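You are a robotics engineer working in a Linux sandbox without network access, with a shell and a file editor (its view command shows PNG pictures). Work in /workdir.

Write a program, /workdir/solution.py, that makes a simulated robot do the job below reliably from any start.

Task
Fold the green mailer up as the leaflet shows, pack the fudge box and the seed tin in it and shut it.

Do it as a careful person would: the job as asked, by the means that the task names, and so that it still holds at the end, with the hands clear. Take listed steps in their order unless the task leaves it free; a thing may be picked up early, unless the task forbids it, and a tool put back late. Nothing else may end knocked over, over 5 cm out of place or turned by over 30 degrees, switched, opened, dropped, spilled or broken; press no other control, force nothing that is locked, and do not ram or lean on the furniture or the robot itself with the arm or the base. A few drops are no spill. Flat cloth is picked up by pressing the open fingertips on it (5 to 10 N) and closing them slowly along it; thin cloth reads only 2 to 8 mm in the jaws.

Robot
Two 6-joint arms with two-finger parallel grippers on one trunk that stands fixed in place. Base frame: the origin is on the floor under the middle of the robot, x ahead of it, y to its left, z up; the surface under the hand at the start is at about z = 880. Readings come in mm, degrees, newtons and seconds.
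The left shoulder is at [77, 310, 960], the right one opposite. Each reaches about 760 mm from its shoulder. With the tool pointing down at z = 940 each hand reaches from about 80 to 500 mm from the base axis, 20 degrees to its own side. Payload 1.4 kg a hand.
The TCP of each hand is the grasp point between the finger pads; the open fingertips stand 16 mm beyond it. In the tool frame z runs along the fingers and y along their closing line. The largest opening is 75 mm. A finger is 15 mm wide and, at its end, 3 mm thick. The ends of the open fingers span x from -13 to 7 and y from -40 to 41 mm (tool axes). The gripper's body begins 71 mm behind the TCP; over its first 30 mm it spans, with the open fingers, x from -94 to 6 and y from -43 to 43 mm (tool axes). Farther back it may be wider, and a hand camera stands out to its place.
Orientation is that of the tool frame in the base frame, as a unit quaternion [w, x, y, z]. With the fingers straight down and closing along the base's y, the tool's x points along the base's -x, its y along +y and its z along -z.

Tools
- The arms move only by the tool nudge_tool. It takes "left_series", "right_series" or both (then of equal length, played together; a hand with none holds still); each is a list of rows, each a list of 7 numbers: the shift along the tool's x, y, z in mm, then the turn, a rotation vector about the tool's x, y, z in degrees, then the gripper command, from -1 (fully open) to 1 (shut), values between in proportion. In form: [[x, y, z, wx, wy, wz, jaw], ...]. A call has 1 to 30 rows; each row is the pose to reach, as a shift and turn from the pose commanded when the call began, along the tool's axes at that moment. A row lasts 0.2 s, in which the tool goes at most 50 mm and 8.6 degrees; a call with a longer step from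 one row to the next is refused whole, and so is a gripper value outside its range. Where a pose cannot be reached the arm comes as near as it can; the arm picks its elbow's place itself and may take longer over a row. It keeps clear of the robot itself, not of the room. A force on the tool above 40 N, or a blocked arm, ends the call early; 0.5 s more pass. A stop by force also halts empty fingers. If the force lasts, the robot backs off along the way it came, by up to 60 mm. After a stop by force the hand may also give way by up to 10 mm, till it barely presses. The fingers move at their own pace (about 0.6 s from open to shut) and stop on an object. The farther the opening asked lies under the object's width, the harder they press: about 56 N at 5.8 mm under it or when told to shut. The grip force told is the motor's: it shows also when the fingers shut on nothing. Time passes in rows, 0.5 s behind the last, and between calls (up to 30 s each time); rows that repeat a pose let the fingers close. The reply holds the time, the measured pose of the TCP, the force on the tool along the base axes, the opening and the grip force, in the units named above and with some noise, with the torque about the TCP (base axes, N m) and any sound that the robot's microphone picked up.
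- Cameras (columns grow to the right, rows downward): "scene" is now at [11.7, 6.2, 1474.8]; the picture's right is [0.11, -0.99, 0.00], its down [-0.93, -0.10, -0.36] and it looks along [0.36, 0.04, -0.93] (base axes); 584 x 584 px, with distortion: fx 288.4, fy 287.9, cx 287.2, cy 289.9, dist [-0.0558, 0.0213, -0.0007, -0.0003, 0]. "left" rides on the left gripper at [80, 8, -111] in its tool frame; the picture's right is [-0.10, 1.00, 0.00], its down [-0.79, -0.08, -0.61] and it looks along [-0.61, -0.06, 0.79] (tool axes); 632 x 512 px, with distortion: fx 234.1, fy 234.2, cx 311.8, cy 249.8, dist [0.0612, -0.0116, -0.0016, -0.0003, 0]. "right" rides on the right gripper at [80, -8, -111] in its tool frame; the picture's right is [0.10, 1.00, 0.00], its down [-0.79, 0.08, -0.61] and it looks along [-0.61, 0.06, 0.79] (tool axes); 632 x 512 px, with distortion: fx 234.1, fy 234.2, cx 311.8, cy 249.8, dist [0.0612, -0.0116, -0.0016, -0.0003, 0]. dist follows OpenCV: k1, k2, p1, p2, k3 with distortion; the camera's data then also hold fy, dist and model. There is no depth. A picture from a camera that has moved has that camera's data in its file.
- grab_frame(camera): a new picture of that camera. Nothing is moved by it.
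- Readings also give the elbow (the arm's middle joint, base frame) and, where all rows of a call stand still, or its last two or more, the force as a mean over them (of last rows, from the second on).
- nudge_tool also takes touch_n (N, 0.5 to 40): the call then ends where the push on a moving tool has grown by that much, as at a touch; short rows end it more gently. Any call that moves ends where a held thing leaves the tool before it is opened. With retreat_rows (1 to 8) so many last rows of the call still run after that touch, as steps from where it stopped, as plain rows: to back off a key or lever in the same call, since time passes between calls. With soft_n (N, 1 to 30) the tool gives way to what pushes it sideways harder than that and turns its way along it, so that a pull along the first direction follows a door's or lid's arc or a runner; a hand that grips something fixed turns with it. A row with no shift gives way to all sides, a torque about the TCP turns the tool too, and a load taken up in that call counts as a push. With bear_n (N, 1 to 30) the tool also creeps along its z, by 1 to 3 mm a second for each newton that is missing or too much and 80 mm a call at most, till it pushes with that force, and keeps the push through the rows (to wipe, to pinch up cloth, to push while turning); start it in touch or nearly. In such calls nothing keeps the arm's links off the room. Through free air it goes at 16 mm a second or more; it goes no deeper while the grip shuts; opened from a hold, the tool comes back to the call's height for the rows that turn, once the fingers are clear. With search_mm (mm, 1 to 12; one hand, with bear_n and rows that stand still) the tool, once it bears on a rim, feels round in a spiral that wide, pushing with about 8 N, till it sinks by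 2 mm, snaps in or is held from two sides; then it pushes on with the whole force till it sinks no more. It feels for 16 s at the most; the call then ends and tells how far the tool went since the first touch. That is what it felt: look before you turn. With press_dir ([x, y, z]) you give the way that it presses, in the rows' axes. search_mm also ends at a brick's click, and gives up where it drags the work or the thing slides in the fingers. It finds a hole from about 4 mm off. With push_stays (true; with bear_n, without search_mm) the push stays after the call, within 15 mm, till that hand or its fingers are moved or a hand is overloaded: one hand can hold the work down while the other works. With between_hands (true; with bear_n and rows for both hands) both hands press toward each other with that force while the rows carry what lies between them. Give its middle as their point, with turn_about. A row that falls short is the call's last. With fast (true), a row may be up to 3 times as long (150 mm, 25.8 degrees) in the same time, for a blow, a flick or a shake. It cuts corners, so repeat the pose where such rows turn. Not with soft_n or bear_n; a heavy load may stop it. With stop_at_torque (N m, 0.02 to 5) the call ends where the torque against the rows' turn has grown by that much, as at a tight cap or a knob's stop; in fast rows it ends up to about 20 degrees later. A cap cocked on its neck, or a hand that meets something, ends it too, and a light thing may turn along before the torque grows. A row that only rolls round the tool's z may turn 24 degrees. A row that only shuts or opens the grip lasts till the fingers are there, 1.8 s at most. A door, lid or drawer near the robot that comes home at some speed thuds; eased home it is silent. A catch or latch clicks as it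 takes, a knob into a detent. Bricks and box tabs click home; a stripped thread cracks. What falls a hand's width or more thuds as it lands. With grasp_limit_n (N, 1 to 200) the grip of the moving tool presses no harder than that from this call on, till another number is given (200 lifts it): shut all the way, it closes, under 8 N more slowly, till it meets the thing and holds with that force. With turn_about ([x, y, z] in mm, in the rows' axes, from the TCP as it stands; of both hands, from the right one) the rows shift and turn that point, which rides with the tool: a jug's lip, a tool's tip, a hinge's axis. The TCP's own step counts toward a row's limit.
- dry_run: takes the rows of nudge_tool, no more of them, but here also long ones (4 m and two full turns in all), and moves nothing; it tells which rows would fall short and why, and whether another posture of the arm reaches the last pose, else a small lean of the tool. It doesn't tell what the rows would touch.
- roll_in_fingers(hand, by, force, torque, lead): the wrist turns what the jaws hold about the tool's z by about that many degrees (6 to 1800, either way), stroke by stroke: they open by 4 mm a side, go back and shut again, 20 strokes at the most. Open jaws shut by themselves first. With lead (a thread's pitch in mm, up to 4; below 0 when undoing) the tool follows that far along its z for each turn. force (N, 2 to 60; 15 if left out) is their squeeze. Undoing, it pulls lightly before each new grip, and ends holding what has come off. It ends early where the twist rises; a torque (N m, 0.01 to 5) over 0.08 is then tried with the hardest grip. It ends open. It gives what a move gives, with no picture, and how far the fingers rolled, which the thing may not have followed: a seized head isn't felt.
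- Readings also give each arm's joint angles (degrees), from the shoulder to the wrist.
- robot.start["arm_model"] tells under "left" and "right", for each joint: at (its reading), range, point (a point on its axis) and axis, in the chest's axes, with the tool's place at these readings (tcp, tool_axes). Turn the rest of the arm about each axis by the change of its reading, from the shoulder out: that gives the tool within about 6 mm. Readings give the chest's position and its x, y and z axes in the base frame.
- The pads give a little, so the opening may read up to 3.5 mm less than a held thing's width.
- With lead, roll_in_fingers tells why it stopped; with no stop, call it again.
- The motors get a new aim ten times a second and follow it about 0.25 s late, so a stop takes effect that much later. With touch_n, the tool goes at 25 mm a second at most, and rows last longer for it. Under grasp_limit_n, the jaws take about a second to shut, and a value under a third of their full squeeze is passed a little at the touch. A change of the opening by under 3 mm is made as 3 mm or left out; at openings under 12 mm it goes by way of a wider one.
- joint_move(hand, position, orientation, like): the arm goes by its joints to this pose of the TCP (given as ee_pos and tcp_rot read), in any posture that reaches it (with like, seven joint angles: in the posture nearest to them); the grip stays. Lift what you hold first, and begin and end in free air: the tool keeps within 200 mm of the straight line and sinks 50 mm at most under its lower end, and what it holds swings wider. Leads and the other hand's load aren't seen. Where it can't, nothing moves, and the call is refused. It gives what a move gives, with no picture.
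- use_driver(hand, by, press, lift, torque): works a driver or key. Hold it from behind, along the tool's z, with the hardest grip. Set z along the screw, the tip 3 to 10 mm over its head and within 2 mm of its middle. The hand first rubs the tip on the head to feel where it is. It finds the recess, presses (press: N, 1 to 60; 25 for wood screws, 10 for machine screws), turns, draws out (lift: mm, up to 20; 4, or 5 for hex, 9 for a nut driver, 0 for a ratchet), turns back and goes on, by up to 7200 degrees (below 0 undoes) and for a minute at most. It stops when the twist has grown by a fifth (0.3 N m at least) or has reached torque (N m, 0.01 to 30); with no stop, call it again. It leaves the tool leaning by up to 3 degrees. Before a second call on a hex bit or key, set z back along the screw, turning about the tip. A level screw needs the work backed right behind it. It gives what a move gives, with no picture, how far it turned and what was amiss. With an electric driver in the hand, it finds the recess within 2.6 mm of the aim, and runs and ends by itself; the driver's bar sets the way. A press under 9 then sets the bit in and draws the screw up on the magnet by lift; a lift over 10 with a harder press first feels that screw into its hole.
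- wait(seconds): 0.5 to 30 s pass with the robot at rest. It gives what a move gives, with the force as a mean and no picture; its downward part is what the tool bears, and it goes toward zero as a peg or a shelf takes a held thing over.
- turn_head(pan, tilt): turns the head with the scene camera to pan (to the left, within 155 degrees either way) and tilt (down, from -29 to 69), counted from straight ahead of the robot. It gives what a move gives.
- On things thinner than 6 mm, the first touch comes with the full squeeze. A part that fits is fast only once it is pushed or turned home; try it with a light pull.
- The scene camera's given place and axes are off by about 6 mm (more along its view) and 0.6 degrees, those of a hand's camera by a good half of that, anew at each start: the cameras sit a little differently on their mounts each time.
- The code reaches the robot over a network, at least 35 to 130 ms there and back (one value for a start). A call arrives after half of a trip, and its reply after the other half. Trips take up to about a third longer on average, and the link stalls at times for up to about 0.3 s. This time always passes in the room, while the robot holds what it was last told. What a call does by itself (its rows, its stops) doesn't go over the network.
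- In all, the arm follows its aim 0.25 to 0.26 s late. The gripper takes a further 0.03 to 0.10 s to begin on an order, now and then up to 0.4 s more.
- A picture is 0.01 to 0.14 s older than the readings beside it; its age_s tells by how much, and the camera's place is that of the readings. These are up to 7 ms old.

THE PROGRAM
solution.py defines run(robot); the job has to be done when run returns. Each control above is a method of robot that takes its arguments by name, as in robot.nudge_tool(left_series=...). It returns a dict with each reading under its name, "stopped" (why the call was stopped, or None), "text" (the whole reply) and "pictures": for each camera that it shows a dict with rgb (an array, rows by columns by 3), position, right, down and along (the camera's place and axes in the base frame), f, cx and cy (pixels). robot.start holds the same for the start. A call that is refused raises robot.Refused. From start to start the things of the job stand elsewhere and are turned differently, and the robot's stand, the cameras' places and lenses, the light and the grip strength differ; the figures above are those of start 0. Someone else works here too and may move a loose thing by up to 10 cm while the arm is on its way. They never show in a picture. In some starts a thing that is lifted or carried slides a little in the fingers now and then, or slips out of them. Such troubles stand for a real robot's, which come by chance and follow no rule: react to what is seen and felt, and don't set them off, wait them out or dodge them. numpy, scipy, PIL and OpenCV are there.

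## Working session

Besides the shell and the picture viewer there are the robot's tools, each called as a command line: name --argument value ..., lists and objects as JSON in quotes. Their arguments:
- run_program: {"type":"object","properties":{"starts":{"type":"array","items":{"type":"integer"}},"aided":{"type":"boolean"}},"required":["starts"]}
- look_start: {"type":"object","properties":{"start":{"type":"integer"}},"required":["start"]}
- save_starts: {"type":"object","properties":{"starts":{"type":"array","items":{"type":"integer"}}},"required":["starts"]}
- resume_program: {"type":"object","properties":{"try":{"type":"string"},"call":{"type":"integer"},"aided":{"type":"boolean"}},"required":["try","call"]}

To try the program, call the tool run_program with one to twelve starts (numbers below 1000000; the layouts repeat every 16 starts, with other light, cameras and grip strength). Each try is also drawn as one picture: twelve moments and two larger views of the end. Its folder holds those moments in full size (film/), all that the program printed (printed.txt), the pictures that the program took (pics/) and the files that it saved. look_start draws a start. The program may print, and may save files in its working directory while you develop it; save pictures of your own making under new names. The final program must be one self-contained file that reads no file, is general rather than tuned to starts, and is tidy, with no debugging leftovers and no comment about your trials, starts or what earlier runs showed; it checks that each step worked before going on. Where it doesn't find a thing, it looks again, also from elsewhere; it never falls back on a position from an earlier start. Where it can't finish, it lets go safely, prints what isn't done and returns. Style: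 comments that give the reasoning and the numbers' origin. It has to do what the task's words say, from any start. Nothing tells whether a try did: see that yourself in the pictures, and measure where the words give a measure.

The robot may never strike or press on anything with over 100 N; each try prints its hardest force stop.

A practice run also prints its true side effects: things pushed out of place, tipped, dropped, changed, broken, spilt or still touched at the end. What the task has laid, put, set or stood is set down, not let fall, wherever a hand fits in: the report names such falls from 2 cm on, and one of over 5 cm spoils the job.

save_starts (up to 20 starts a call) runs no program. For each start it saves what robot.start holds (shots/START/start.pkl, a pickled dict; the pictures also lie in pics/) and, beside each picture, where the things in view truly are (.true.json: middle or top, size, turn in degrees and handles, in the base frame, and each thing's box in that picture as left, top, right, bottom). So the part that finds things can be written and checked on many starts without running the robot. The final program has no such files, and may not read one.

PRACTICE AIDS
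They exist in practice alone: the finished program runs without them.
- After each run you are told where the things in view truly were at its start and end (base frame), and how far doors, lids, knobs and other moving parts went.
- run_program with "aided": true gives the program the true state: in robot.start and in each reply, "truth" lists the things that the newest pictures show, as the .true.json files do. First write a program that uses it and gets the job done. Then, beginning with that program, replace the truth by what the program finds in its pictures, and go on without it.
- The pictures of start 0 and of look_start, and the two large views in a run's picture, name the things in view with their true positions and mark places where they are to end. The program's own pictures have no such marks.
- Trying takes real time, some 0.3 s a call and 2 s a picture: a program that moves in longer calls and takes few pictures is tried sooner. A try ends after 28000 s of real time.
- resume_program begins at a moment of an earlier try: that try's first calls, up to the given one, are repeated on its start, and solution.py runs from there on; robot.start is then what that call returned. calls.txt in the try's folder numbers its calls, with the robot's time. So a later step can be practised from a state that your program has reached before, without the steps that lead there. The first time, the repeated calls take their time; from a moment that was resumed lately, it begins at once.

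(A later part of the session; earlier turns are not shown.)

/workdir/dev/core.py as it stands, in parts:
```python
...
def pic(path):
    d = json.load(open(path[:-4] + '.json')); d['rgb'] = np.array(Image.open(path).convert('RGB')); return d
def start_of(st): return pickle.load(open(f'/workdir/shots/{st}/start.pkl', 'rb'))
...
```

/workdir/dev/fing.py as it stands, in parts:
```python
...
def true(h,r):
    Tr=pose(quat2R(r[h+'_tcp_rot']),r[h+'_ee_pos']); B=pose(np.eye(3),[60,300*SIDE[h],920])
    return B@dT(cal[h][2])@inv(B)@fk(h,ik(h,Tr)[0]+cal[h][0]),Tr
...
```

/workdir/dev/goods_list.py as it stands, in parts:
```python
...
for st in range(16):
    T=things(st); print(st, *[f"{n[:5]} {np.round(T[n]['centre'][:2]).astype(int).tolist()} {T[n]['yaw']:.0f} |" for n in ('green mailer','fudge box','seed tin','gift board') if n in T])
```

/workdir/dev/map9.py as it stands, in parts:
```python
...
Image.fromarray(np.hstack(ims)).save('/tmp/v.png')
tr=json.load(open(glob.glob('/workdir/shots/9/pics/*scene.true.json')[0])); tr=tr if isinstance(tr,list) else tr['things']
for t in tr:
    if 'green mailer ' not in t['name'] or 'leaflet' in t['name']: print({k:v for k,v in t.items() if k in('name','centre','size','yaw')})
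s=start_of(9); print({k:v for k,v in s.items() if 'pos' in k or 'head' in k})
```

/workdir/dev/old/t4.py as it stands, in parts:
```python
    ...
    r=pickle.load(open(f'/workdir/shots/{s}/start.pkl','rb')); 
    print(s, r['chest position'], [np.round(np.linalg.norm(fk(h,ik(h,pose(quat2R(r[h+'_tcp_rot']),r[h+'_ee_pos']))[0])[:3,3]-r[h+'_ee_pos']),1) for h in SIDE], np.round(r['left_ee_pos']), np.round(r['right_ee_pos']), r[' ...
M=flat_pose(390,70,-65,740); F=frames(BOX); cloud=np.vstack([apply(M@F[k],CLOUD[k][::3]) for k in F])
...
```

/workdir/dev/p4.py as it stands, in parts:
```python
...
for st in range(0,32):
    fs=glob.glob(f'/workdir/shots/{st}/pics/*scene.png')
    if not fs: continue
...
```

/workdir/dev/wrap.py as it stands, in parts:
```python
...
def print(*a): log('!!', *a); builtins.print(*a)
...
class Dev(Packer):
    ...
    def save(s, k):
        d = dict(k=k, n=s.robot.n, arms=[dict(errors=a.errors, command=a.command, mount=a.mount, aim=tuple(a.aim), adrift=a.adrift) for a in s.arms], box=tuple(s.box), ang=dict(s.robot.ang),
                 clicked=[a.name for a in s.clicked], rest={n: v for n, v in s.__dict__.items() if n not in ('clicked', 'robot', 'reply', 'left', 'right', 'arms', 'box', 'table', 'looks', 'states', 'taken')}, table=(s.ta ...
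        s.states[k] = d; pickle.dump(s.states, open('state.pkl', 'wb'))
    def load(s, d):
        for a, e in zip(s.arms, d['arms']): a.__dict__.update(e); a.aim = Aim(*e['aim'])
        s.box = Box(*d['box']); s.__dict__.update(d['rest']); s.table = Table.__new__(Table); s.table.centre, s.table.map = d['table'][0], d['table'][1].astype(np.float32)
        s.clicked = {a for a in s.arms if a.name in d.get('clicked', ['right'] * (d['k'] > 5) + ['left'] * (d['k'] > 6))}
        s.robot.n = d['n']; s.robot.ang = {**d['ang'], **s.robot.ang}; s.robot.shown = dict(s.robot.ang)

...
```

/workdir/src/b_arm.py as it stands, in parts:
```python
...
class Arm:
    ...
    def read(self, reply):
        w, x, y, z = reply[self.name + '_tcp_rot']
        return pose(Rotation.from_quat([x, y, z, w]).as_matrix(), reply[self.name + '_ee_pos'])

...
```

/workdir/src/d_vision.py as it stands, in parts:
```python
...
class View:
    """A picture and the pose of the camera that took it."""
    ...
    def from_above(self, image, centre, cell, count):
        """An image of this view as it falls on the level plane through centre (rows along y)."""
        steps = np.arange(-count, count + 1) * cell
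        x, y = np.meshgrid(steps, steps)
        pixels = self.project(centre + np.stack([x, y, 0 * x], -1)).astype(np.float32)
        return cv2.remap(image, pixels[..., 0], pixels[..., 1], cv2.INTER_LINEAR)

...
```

View /tmp/v.png

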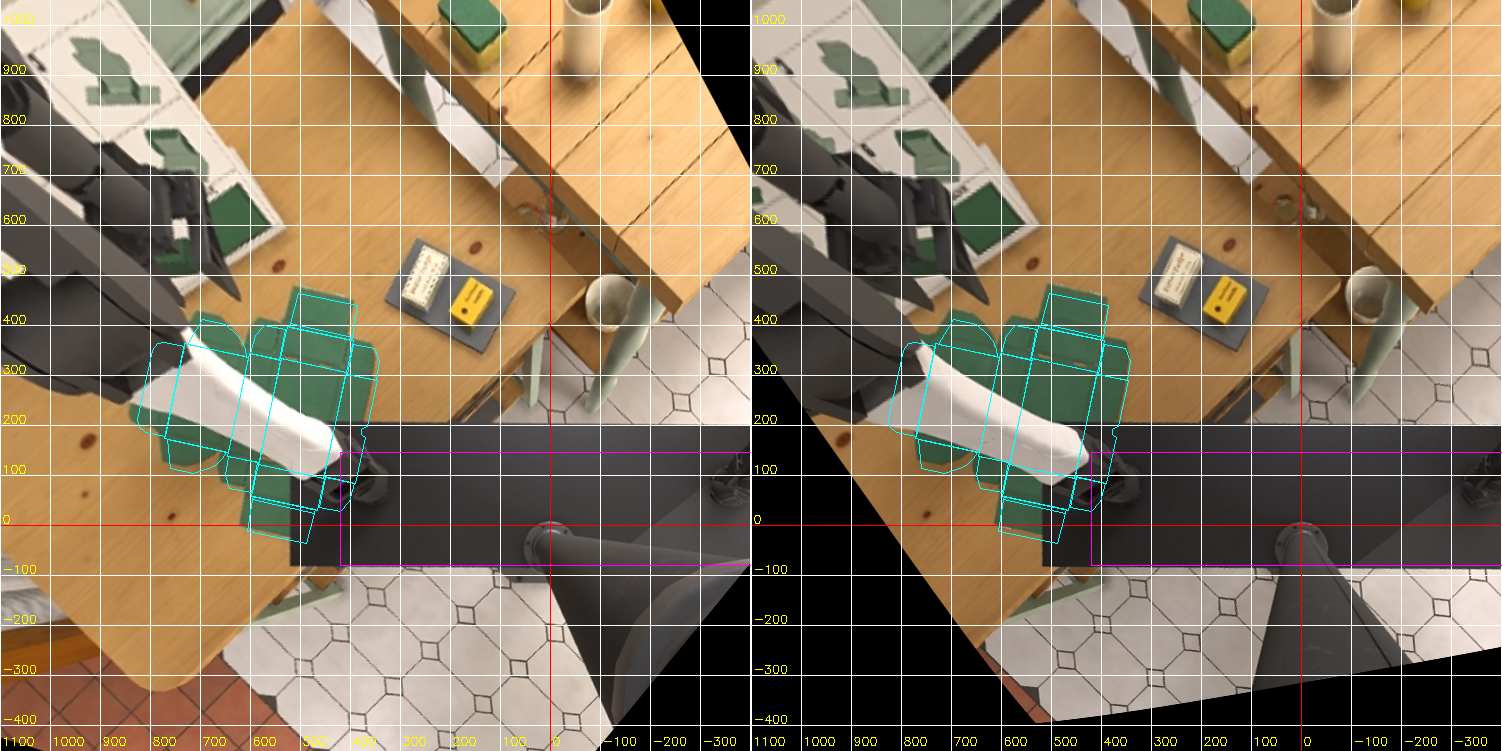

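```bash
cd /workdir/dev; export OMP_NUM_THREADS=1 OPENBLAS_NUM_THREADS=1; cat > map16.py <<'E'
exec(open('core.py').read())
ims=[]
for st in range(16):
    f=glob.glob(f'/workdir/shots/{st}/pics/*scene.png')[0]
    v=View(pic(f)); c=np.array([450,100,741.]); n=180; cell=3.5
    im=v.from_above(v.rgb,c,cell,n).astype(np.uint8)
    im=np.ascontiguousarray(im.transpose(1,0,2)[::-1,::-1])[20:320]
    def px(x,y): return int(n-(y-c[1])/cell), int(n-(x-c[0])/cell)-20
    cv2.circle(im,px(380,130),4,(255,0,0),-1); cv2.circle(im,px(372,40),4,(0,0,255),-1)
    cv2.putText(im,str(st),(5,20),0,.7,(255,255,255),2); ims.append(im)
    tr=json.load(open(f[:-4]+'.true.json')); tr=tr if isinstance(tr,list) else tr['things']; T={t['name']:t for t in tr}
    print(st,*[(k,T[k]['centre'][:2],T[k].get('yaw')) for k in T if k in('green mailer','gift board','green mailer leaflet','sponge')], start_of(st)['head pan, tilt'], [T[k]['size'] for k in T if k=='gift board'])
Image.fromarray(np.vstack([np.hstack(ims[k:k+4]) for k in range(0,16,4)])).save('/tmp/v.png')
E
python3 map16.py; cat sites.py
```

```text
0 ('green mailer', [352.0, 92.0], -76.0) ('sponge', [535.0, -505.0], None) ('gift board', [515.0, -227.0], 91.0) [6.2, 68.8] [[140.0, 220.0, 9.0]]
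1 ('green mailer', [369.0, 151.0], -92.0) ('sponge', [535.0, -505.0], None) [5.7, 68.4] []
2 ('green mailer', [428.0, 110.0], -31.0) ('gift board', [444.0, -314.0], 62.0) [-8.5, 62.7] [[140.0, 220.0, 9.0]]
3 ('green mailer', [331.0, 84.0], -59.0) ('sponge', [485.0, -555.0], None) [2.3, 68.2] []
4 ('green mailer', [484.0, 166.0], -62.0) ('sponge', [585.0, -605.0], None) ('gift board', [525.0, -340.0], 21.0) [-9.7, 62.3] [[140.0, 220.0, 9.0]]
5 ('green mailer', [310.0, 138.0], -79.0) ('sponge', [535.0, -555.0], None) [-8.9, 68.8] []
6 ('green mailer', [430.0, 118.0], -112.0) ('gift board', [444.0, -305.0], -79.0) ('sponge', [585.0, -605.0], None) [3.6, 57.0] [[140.0, 220.0, 9.0]]
7 ('green mailer', [334.0, 149.0], -77.0) [13.7, 54.6] []
8 ('green mailer', [329.0, 183.0], -98.0) ('sponge', [485.0, -555.0], None) [7.5, 64.0] []
9 ('green mailer', [213.0, 495.0], -12.0) [52.7, 59.8] []
10 ('green mailer', [365.0, 118.0], -105.0) ('sponge', [585.0, -505.0], None) [3.6, 55.6] []
11 ('green mailer', [336.0, 166.0], -106.0) ('sponge', [535.0, -605.0], None) ('gift board', [530.0, -289.0], -128.0) [4.0, 59.5] [[140.0, 220.0, 9.0]]
12 ('green mailer', [440.0, 82.0], -68.0) ('sponge', [535.0, -555.0], None) ('gift board', [467.0, -242.0], -107.0) [-0.3, 65.9] [[140.0, 220.0, 9.0]]
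13 ('green mailer', [466.0, 216.0], -88.0) ('gift board', [391.0, -222.0], 13.0) [6.1, 61.7] [[140.0, 220.0, 9.0]]
14 ('green mailer', [367.0, 2.0], -93.0) [-6.8, 57.4] []
15 ('green mailer', [346.0, 95.0], -83.0) [-2.3, 61.1] []
"""site.py step x,y,yaw ... : least joint margins in a step at given sites"""
import sys; A=sys.argv[1:]; sys.argv=sys.argv[:1]
exec(open('fake.py').read().split("LIMIT = 8")[0]); LIMIT=-99
FOLDS=[]
def prep():
    global OUT, find_good
    OUT=['']; p=Fake(Robot(0)); p.box=Box(level(360,130,740,-90),{}); p.travel=lambda arm,goal,load=(): setattr(arm,'aim',goal) or setattr(arm,'command',arm.command_for(goal)); p.slide=lambda *a:None; p.slide_tray=lambda *a:None; p.free_way=lambda *a:()
    return p
p=prep(); p.pack=lambda *a:None
for k,(w,a,d) in enumerate(p.steps()):
    FOLDS.append(dict(p.box.folds))
    if k==3: p.box=Box(level(390,130,740,-90),p.box.folds)
    if k==7: p.box=Box(level(385,55,740,-90),p.box.folds)
    a()
for k in map(int,A[0].split(',')):
  for s in A[1:]:
    x,y,yaw=map(float,s.split(',')); p=prep(); p.box=Box(level(x,y,740,yaw),FOLDS[k]); low={}
    for arm in p.arms:
        def cf(aim,arm=arm):
            q,m=arm.angles_for(aim); mm=np.minimum(q-arm.LOW,arm.HIGH-q); j=mm.argmin()+1 if mm.min()<m+1.5 else 0
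            if m<low.get(arm.name,(99,))[0]: low[arm.name]=(round(m),f'q{j}',(caller().split('<')+[''])[1])
            return arm.chain(q)[0][0]
        arm.command_for=cf
    try: p.steps()[k][1]()
    except Trouble as e: low['x']=e
    print(k,s,low)
```

View /tmp/v.png

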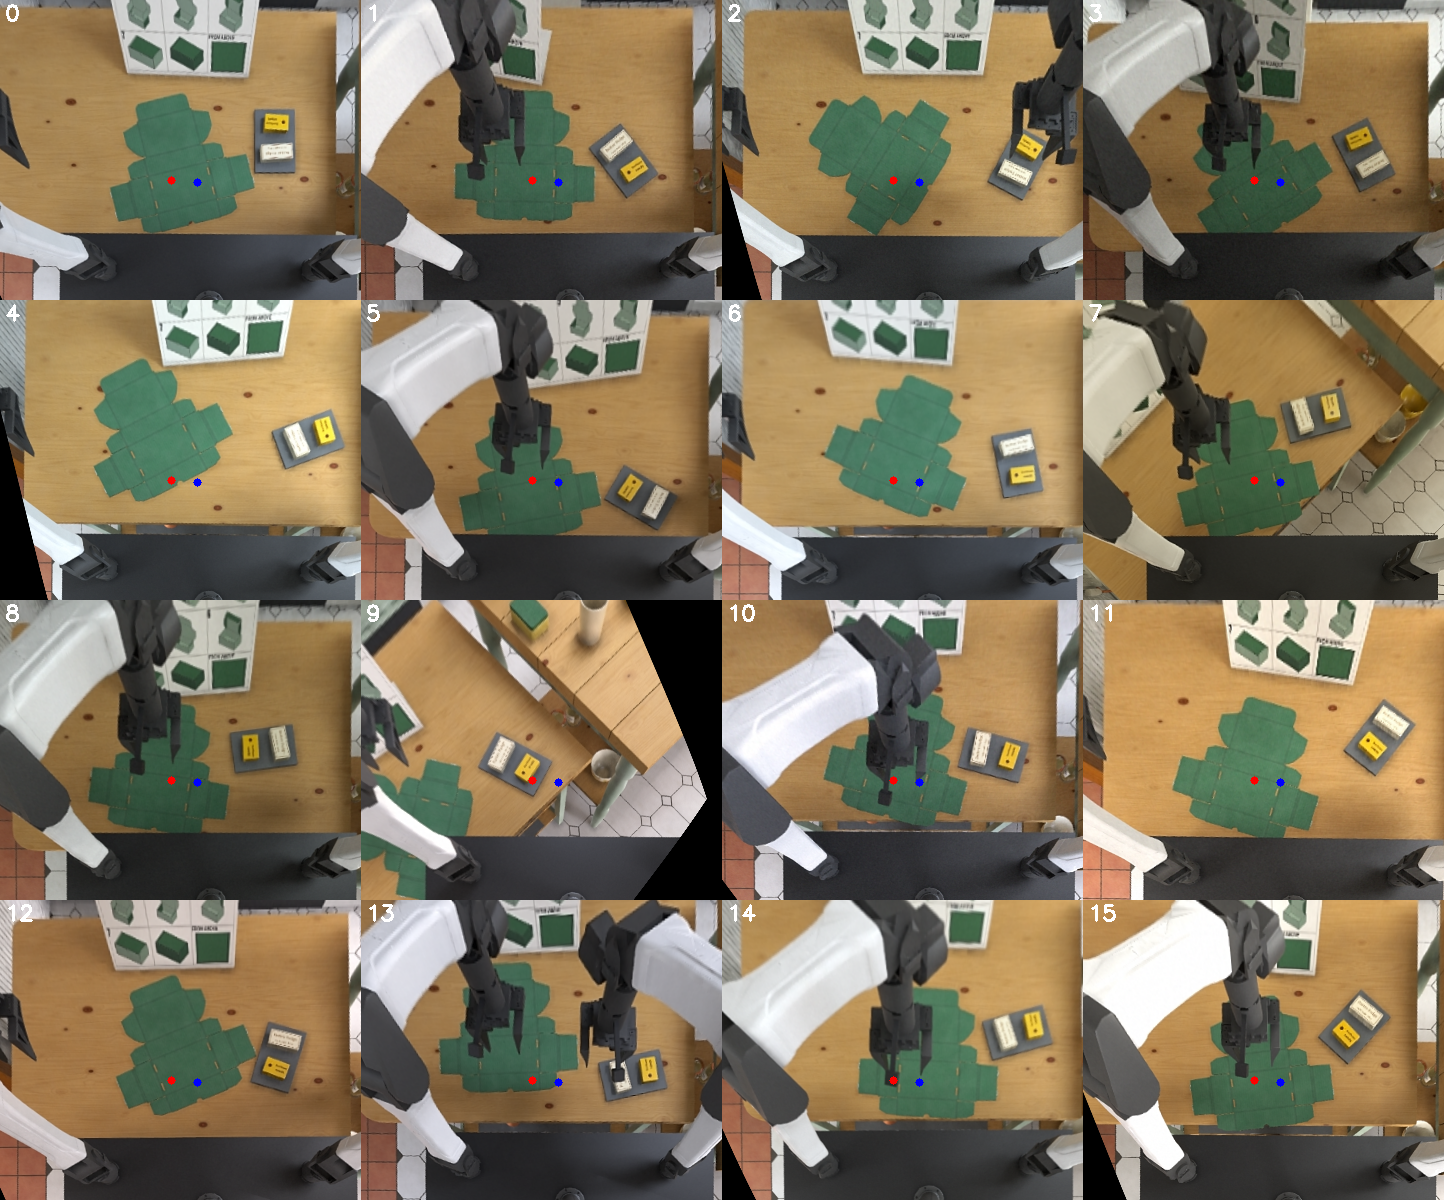

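```bash
cd /workdir; ls; cmp solution.py dev/old/final_079.py && echo same; wc -l solution.py src/*; ls tries 2>/dev/null | tail -5
```

```text
dev
pics
runs
shots
solution.py
src
start0
v
same
  1824 solution.py
   113 src/a_geometry.py
   156 src/b_arm.py
   102 src/c_mailer.py
   341 src/d_vision.py
   201 src/e_motion.py
   911 src/f_job.py
  3648 total
```

```bash
cd /workdir; cat src/a_geometry.py src/b_arm.py src/c_mailer.py
```

```text
"""Fold the green roll-end mailer, pack the fudge box and the seed tin in it, and shut it.

The order is the leaflet's: front and back wall up, the four ears in, each side rolled over its
ears until the tabs click, the goods in, wings and tuck flap in, lid down.

The flat blank, whose shape is known, first serves to calibrate the arms and cameras. From then
on its outline is fitted in the pictures before every step (where does it lie?) and after it (did
the fold take?). Creases keep only about 55 % of a bend, so most are folded well past their goal.

Units are mm, degrees and N. A pose is a 4 x 4 matrix. The box frame has its origin on the table
under the middle of the base, u to the right, v toward the lid and z up.
"""
import re
from contextlib import suppress
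from itertools import product
from typing import NamedTuple

import cv2
import numpy as np
from scipy.ndimage import binary_opening, gaussian_filter, map_coordinates
from scipy.optimize import least_squares
from scipy.spatial import cKDTree
from scipy.spatial.transform import Rotation


class Trouble(Exception):
    """A step cannot be done, or did not work although it was repeated."""


# ---------------------------------------------------------------------------------- geometry

U, V, Z = np.eye(3)


def sind(angle):
    return np.sin(np.radians(angle))


def cosd(angle):
    return np.cos(np.radians(angle))


def pose(rotation, position):
    T = np.eye(4)
    T[:3, :3], T[:3, 3] = rotation, position
    return T


def shift(vector):
    return pose(np.eye(3), vector)


def turn(axis, angle):
    """Rotation matrix about a unit axis."""
    x, y, z = axis
    K = np.array([[0, -z, y], [z, 0, -x], [-y, x, 0]])
    return np.eye(3) + sind(angle) * K + (1 - cosd(angle)) * K @ K


def about(point, axis, angle):
    """The motion that turns about the line through a point."""
    R = turn(axis, angle)
    return pose(R, point - R @ point)


def inv(T):
    return pose(T[:3, :3].T, -T[:3, :3].T @ T[:3, 3])


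def apply(T, points):
    return np.asarray(points, float) @ T[:3, :3].T + T[:3, 3]


def to_six(T):
    """A pose as shift and rotation vector, the form of a row of nudge_tool."""
    return np.concatenate([T[:3, 3], Rotation.from_matrix(T[:3, :3]).as_rotvec(degrees=True)])


def from_six(six):
    return pose(Rotation.from_rotvec(six[3:], degrees=True).as_matrix(), six[:3])


def apart(A, B):
    """Distance and angle between two poses."""
    return np.linalg.norm(to_six(inv(A) @ B).reshape(2, 3), axis=1)


def between(A, B, share):
    return A @ from_six(share * to_six(inv(A) @ B))


def level(x, y, z, yaw):
    return pose(turn(Z, yaw), [x, y, z])


def yaw_of(T):
    return np.degrees(np.arctan2(T[1, 0], T[0, 0]))


def leaning(inward, backward, azimuth):
    """Axes of the right tool in the box frame. The fingers point down, tilted toward the box's
    middle and toward the lid. The camera rides inward (azimuth 0), in front (-90) or outward."""
    across = np.cross(-Z, [-sind(inward) / cosd(inward), sind(backward) / cosd(backward), -1])
    slope = np.linalg.norm(across)
    tilt = turn(across / (slope + 1e-12), np.degrees(np.arctan(slope)))
    return tilt @ turn(Z, -azimuth) @ turn(V, 180)


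def to_block(points, low, high):
    """Distance of points from a block that is square to the axes."""
    return np.linalg.norm(np.maximum(np.maximum(low - points, points - high), 0), axis=-1)


# -------------------------------------------------------------------------------------- arms

TIP = 16  # the fingertips stand this far beyond the TCP
OPEN = 75


class Aim(NamedTuple):
    """Where a hand is truly to be, its opening and the force that it is to exert."""
    pose: np.ndarray
    gap: float
    force: np.ndarray = np.zeros(3)

    def moved(self, motion):
        return self._replace(pose=motion @ self.pose)

    def withdrawn(self, back, up=0):
        """Drawn back along the fingers and lifted, pressing on nothing."""
        return Aim(shift(up * Z) @ self.pose @ shift(-back * Z), self.gap)

    def opened(self, gap):
        return self._replace(gap=gap)

    def pressing(self, force):
        return self._replace(force=np.asarray(force, float))


class Arm:
    """Kinematics of one arm, and the difference between where it is read and where it is."""

    # Joints of the left arm at the angles HOME, and their ranges, from the robot's arm model.
    HOME = np.array([0, 0, 90, 0, 90, 0])
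    POINTS = np.array([[60, 300, 919.1], [80, 300, 960], [80, 300, 1224],
                       [325, 300, 1284], [399, 300, 1284], [434.3, 300, 1284]])
    AXES = np.array([[0, 0, -1], [0, 1, 0], [0, 1, 0], [0, 1, 0], [0, 0, 1], [-1, 0, 0]])
    LOW = np.array([-148, -88, 2, -88, 2, -118])
    HIGH = np.array([173, 118, 175, 88, 178, 118])
    # N m per radian, from how far the hand stays behind its command under a known push.
    STIFFNESS = np.array([330, 330, 190, 20, 13, 10])
    # Sag that the motors do not see, in degrees per metre of the hand's lever. This and the tilt
    # of the mount in placed() belong to the arm's build and were measured with its camera.
    SAG = np.array([0, 1.14, 0.65, 4.5, 6.46, 0])
    # Usual size of what calibrate() finds: offsets of the six joints, a shift of the whole arm,
    # and the shift and turn of the camera on its mount.
    SPREAD = np.array([.6, .4, .5, 2.5, 1.3, 1.9, 2.5, 1.5, 1, 2, 2, 3.2, .25, .25, .2])

    def __init__(self, name, start):
        self.name = name
        self.side = 1 if name == 'left' else -1
        self.errors = np.zeros(15)
        self.command = self.read(start)
        self.mount = inv(self.command) @ camera_pose(start['pictures'][name])
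        self.aim = Aim(self.true_pose(self.command), OPEN)
        self.adrift = True  # command is a reading, which is some mm off what the robot holds

    def read(self, reply):
        w, x, y, z = reply[self.name + '_tcp_rot']
        return pose(Rotation.from_quat([x, y, z, w]).as_matrix(), reply[self.name + '_ee_pos'])

    def chain(self, angles):
        """Tool poses, joint points and joint axes for rows of joint angles."""
        angles = np.atleast_2d(angles) - self.HOME
        T = np.tile(np.eye(4), (len(angles), 1, 1))
        points, axes = [], []
        for point, axis, q in zip(self.POINTS * [1, self.side, 1],
                                  self.AXES * [self.side, 1, self.side], angles.T):
            points.append(T[:, :3, :3] @ point + T[:, :3, 3])
            axes.append(T[:, :3, :3] @ axis)
            joint = np.tile(np.eye(4), (len(angles), 1, 1))
            joint[:, :3, :3] = Rotation.from_rotvec(np.outer(q, axis), degrees=True).as_matrix()
            joint[:, :3, 3] = point - joint[:, :3, :3] @ point
            T = T @ joint
        tool = pose(turn(V, 90), [565.3, 300 * self.side, 1240])
        return T @ tool, np.stack(points, 1), np.stack(axes, 1)

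    def solve(self, T):
        """Joint angles for a tool pose, and the degrees left to the nearest limit (< 0: none)."""
        x, z = T[:3, 0], T[:3, 2]
        wrist = T[:3, 3] - 44 * x - 166.3 * z - [60, 300 * self.side, 960]
        heading = np.arctan2(wrist[1], wrist[0])
        ahead = np.array([np.cos(heading), np.sin(heading), 0])
        across = np.array([-ahead[1], ahead[0], 0])
        # Joints 2 to 4 are parallel: a two-link arm in the upright plane through the wrist.
        pitch = np.arctan2(-z[2], z @ ahead)
        out = np.hypot(wrist[0], wrist[1]) - 20 - 74 * np.cos(pitch)
        up = wrist[2] + 74 * np.sin(pitch)
        upper, fore, reach = 264, np.hypot(245, 60), np.hypot(out, up)
        bend = np.arccos(np.clip((reach**2 - upper**2 - fore**2) / (2 * upper * fore), -1, 1))
        q2 = np.arctan2(out, up) - np.arctan2(fore * np.sin(bend), upper + fore * np.cos(bend))
        q3 = bend + np.arctan2(60, 245)
        q4 = (pitch - q2 - q3 + 1.5 * np.pi) % (2 * np.pi) - np.pi
        q5 = np.pi / 2 + self.side * np.arcsin(np.clip(z @ across, -1, 1))
        x0 = -ahead * np.sin(pitch) - Z * np.cos(pitch)
        roll = np.arctan2(-T[:3, 1] @ x0, x @ x0)
        q = np.degrees([-self.side * heading, q2, q3, q4, q5, -self.side * roll])
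        return q, min((q - self.LOW).min(), (self.HIGH - q).min(), (upper + fore - reach) / 1.5)

    def torques(self, q, point, force):
        """Joint torques (N m) of a force at a point that is given in the tool frame."""
        (T,), (points,), (axes,) = self.chain(q)
        return np.cross(axes, apply(T, point) - points) @ force / 1000

    def offsets(self, q):
        return self.errors[:6] + self.SAG * self.torques(q, [-44, 0, -110], -Z)

    def placed(self):
        """Where the arm as a whole truly stands. The joint offsets are made up for at one
        posture, hand down in front of the shoulder, so the tool is read rightly there."""
        posture = np.array([0, 20, 80, 80, 90, 0])
        read, true = self.chain([posture, posture + self.errors[:6]])[0][:, :3, 3]
        return shift(self.errors[6:9] + [-0.5, 0, 2.8] + read - true) @ about(read, V, -1.13)

    def true_pose(self, read):
        q = self.solve(read)[0]
        return self.placed() @ self.chain(q + self.offsets(q))[0][0]

    def true_camera(self, read_camera):
        tool = self.true_pose(read_camera @ inv(self.mount))
        return tool @ self.mount @ from_six(self.errors[9:])

    def angles_for(self, aim):
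        """The joint angles to command, and the degrees left to a limit. The joints are soft, so
        a force is had by aiming past the spot."""
        q, margin = self.solve(inv(self.placed()) @ aim.pose)
        q += np.degrees(self.torques(q, TIP * Z, aim.force) / self.STIFFNESS) - self.offsets(q)
        return q, min(margin, (q - self.LOW).min(), (self.HIGH - q).min())

    def command_for(self, aim):
        q, margin = self.angles_for(aim)
        if margin < -1:
            raise Trouble(f'the {self.name} hand cannot reach')
        return self.chain(q)[0][0]

    def balls(self, angles, gap, load=()):
        """Centres (for each row of angles) and radii of balls that cover hand and forearm."""
        fingers = [(x, side * (gap / 2 + half), z, half + 5) for side in (-1, 1)
                   for x, z, half in ((-1, 10, 2), (-4, -6, 4), (-9, -24, 8), (-16, -46, 12))]
        rack = [(x, y, -84, 19) for x in (-79, -56, -32, -9) for y in (-29, 0, 29)]
        rest = [(-44, 0, -115, 33), (-44, 0, -145, 33), (10, 0, -135, 12), (45, 0, -135, 14),
                (87, 8 * self.side, -121, 24), (96, 8 * self.side, -101, 16)]
        hand = np.array(fingers + rack + rest + list(load), float)
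        T, joints, _ = self.chain(angles)
        on_hand = hand[:, :3] @ T[:, :3, :3].transpose(0, 2, 1) + T[:, None, :3, 3]
        on_arm = [joints[:, 4]] + [joints[:, 3] + t * (joints[:, 2] - joints[:, 3])
                                   for t in (0, .2, .4, .6, .8)]
        return (np.concatenate([on_hand, np.stack(on_arm, 1)], 1),
                np.concatenate([hand[:, 3], [40, 45, 38, 38, 38, 38]]))


def self_clearance(centres, radii, other):
    """Room of each ball beyond the 38 mm that the robot keeps from its own shoulder plate and
    from the balls of its other arm."""
    to_plate = to_block(centres, np.array([-81, -420, 873]), np.array([145, 420, 893]))
    to_other = np.linalg.norm(centres[..., None, :] - other[0], axis=-1) - other[1]
    return np.minimum(to_plate, to_other.min(-1)) - radii - 38


# ------------------------------------------------------------------------------------ mailer

CARD = 2.9  # thickness


class Panel:
    """One stiff piece of the blank: the crease that joins it to its parent, and its outline."""

    def __init__(self, parent, hinge, axis, outline):
        self.parent, self.hinge, self.axis = parent, np.array([*hinge, CARD / 2]), axis
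        corners = np.array(outline, np.float32)
        if cv2.contourArea(corners, oriented=True) < 0:
            corners = corners[::-1].copy()
        rim, along = [], []
        for a, b in zip(corners, np.roll(corners, -1, axis=0)):
            length = np.linalg.norm(b - a)
            count = int(length / 6) + 1
            rim += [a + (b - a) * (k + 0.5) / count for k in range(count)]
            along += [(b - a) / length] * count
        (u0, v0), (u1, v1) = corners.min(0), corners.max(0)
        grid = [p for p in product(np.arange(u0 + 4, u1, 9), np.arange(v0 + 4, v1, 9))
                if cv2.pointPolygonTest(corners, (float(p[0]), float(p[1])), False) > 0]
        self.corners, self.rim, self.cloud = (
            np.insert(np.array(p, float), 2, CARD / 2, axis=1) for p in (corners, rim, rim + grid))
        self.along = np.insert(np.array(along, float), 2, 0, axis=1)


def die_cut():
    """The panels as they lie flat, measured in hand-camera pictures. Parents come first."""
    def whole(half):
        return half + [(-u, v) for u, v in half[::-1]]

    notch = [(4, -120.8), (9, -124.8), (11, -131)]
    panels = {
        # While the back wall is bent but little, the lid outweighs the base and tips it up.
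        'base': Panel(None, (0, 66.5), -U, whole([(108.4, -66.5), (108.4, 66.5)])),
        'front': Panel('base', (0, -66.5), -U, whole(notch + [(105, -131), (105, -66.5)])),
        'back': Panel('base', (0, 66.5), U, whole([(105, 66.5), (105, 131.5)])),
        'lid': Panel('back', (0, 131.5), U, whole([(97.3, 131.5), (97.3, 261.5)])),
        'flap': Panel('lid', (0, 261.5), U,
                      whole([(91.7, 261.5), (91.7, 301), (86, 315), (71, 322)]))}
    for side, sign in (('left', -1), ('right', 1)):
        for name, parent, outline in (
                ('front ear', 'front',
                 [(105, -129.3), (143, -126.3), (167, -112.7), (167, -69.7), (105, -69.7)]),
                ('back ear', 'back',
                 [(105, 69.7), (167, 69.7), (167, 113), (143, 126.7), (105, 129.6)]),
                ('outer wall', 'base',
                 [(108.4, -67.6), (173.4, -67.6), (173.4, 67.6), (108.4, 67.6)]),
                ('wall top', side + ' outer wall',
                 [(173.4, -63.3), (180, -63.3), (180, 63.3), (173.4, 63.3)]),
                ('inner wall', side + ' wall top',
                 [(180, -63), (243.2, -60.4), (243.2, 60.4), (180, 63)]),
                ('wing', 'lid', [(97.3, 135.3), (112, 139.7), (125.2, 149.7), (136, 162.5),
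                                 (152.5, 189.5), (152.5, 236.7), (97.3, 255.6)])):
            panels[f'{side} {name}'] = Panel(parent, (sign * outline[0][0], 0), -sign * V,
                                             [(sign * u, v) for u, v in outline])
    return panels


PANELS = die_cut()
SIDE = ('outer wall', 'wall top', 'inner wall')


def folded(name, folds):
    """The motion that takes a panel from the flat blank to where these fold angles put it."""
    if name is None:
        return np.eye(4)
    panel = PANELS[name]
    return folded(panel.parent, folds) @ about(panel.hinge, panel.axis, folds.get(name, 0))


class Box(NamedTuple):
    """The mailer's pose on the table and the angle of each crease (0: flat)."""
    pose: np.ndarray
    folds: dict

    def frames(self):
        frames = {None: self.pose}
        for name, panel in PANELS.items():
            frames[name] = frames[panel.parent] @ about(panel.hinge, panel.axis,
                                                        self.folds.get(name, 0))
        return [frames[name] for name in PANELS]

    def cloud(self):
        return np.vstack([apply(F, p.cloud) for F, p in zip(self.frames(), PANELS.values())])

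    def bent(self, folds):
        return Box(self.pose, {**self.folds, **folds})

    def slid(self, du, dv, angle):
        return Box(self.pose @ level(du, dv, 0, angle), self.folds)

    def aim(self, arm, tip, axes, gap=0, force=(0, 0, 0)):
        """An aim from the point between the fingertips, the tool's axes and a force in the box
        frame. They are written for the right hand and mirrored for the left one."""
        mirror = np.array([-arm.side, 1, 1])
        axes = mirror[:, None] * axes * [1, -arm.side, 1]
        return Aim(self.pose @ pose(axes, mirror * tip - TIP * axes[:, 2]), gap,
                   self.pose[:3, :3] @ (mirror * force))
```

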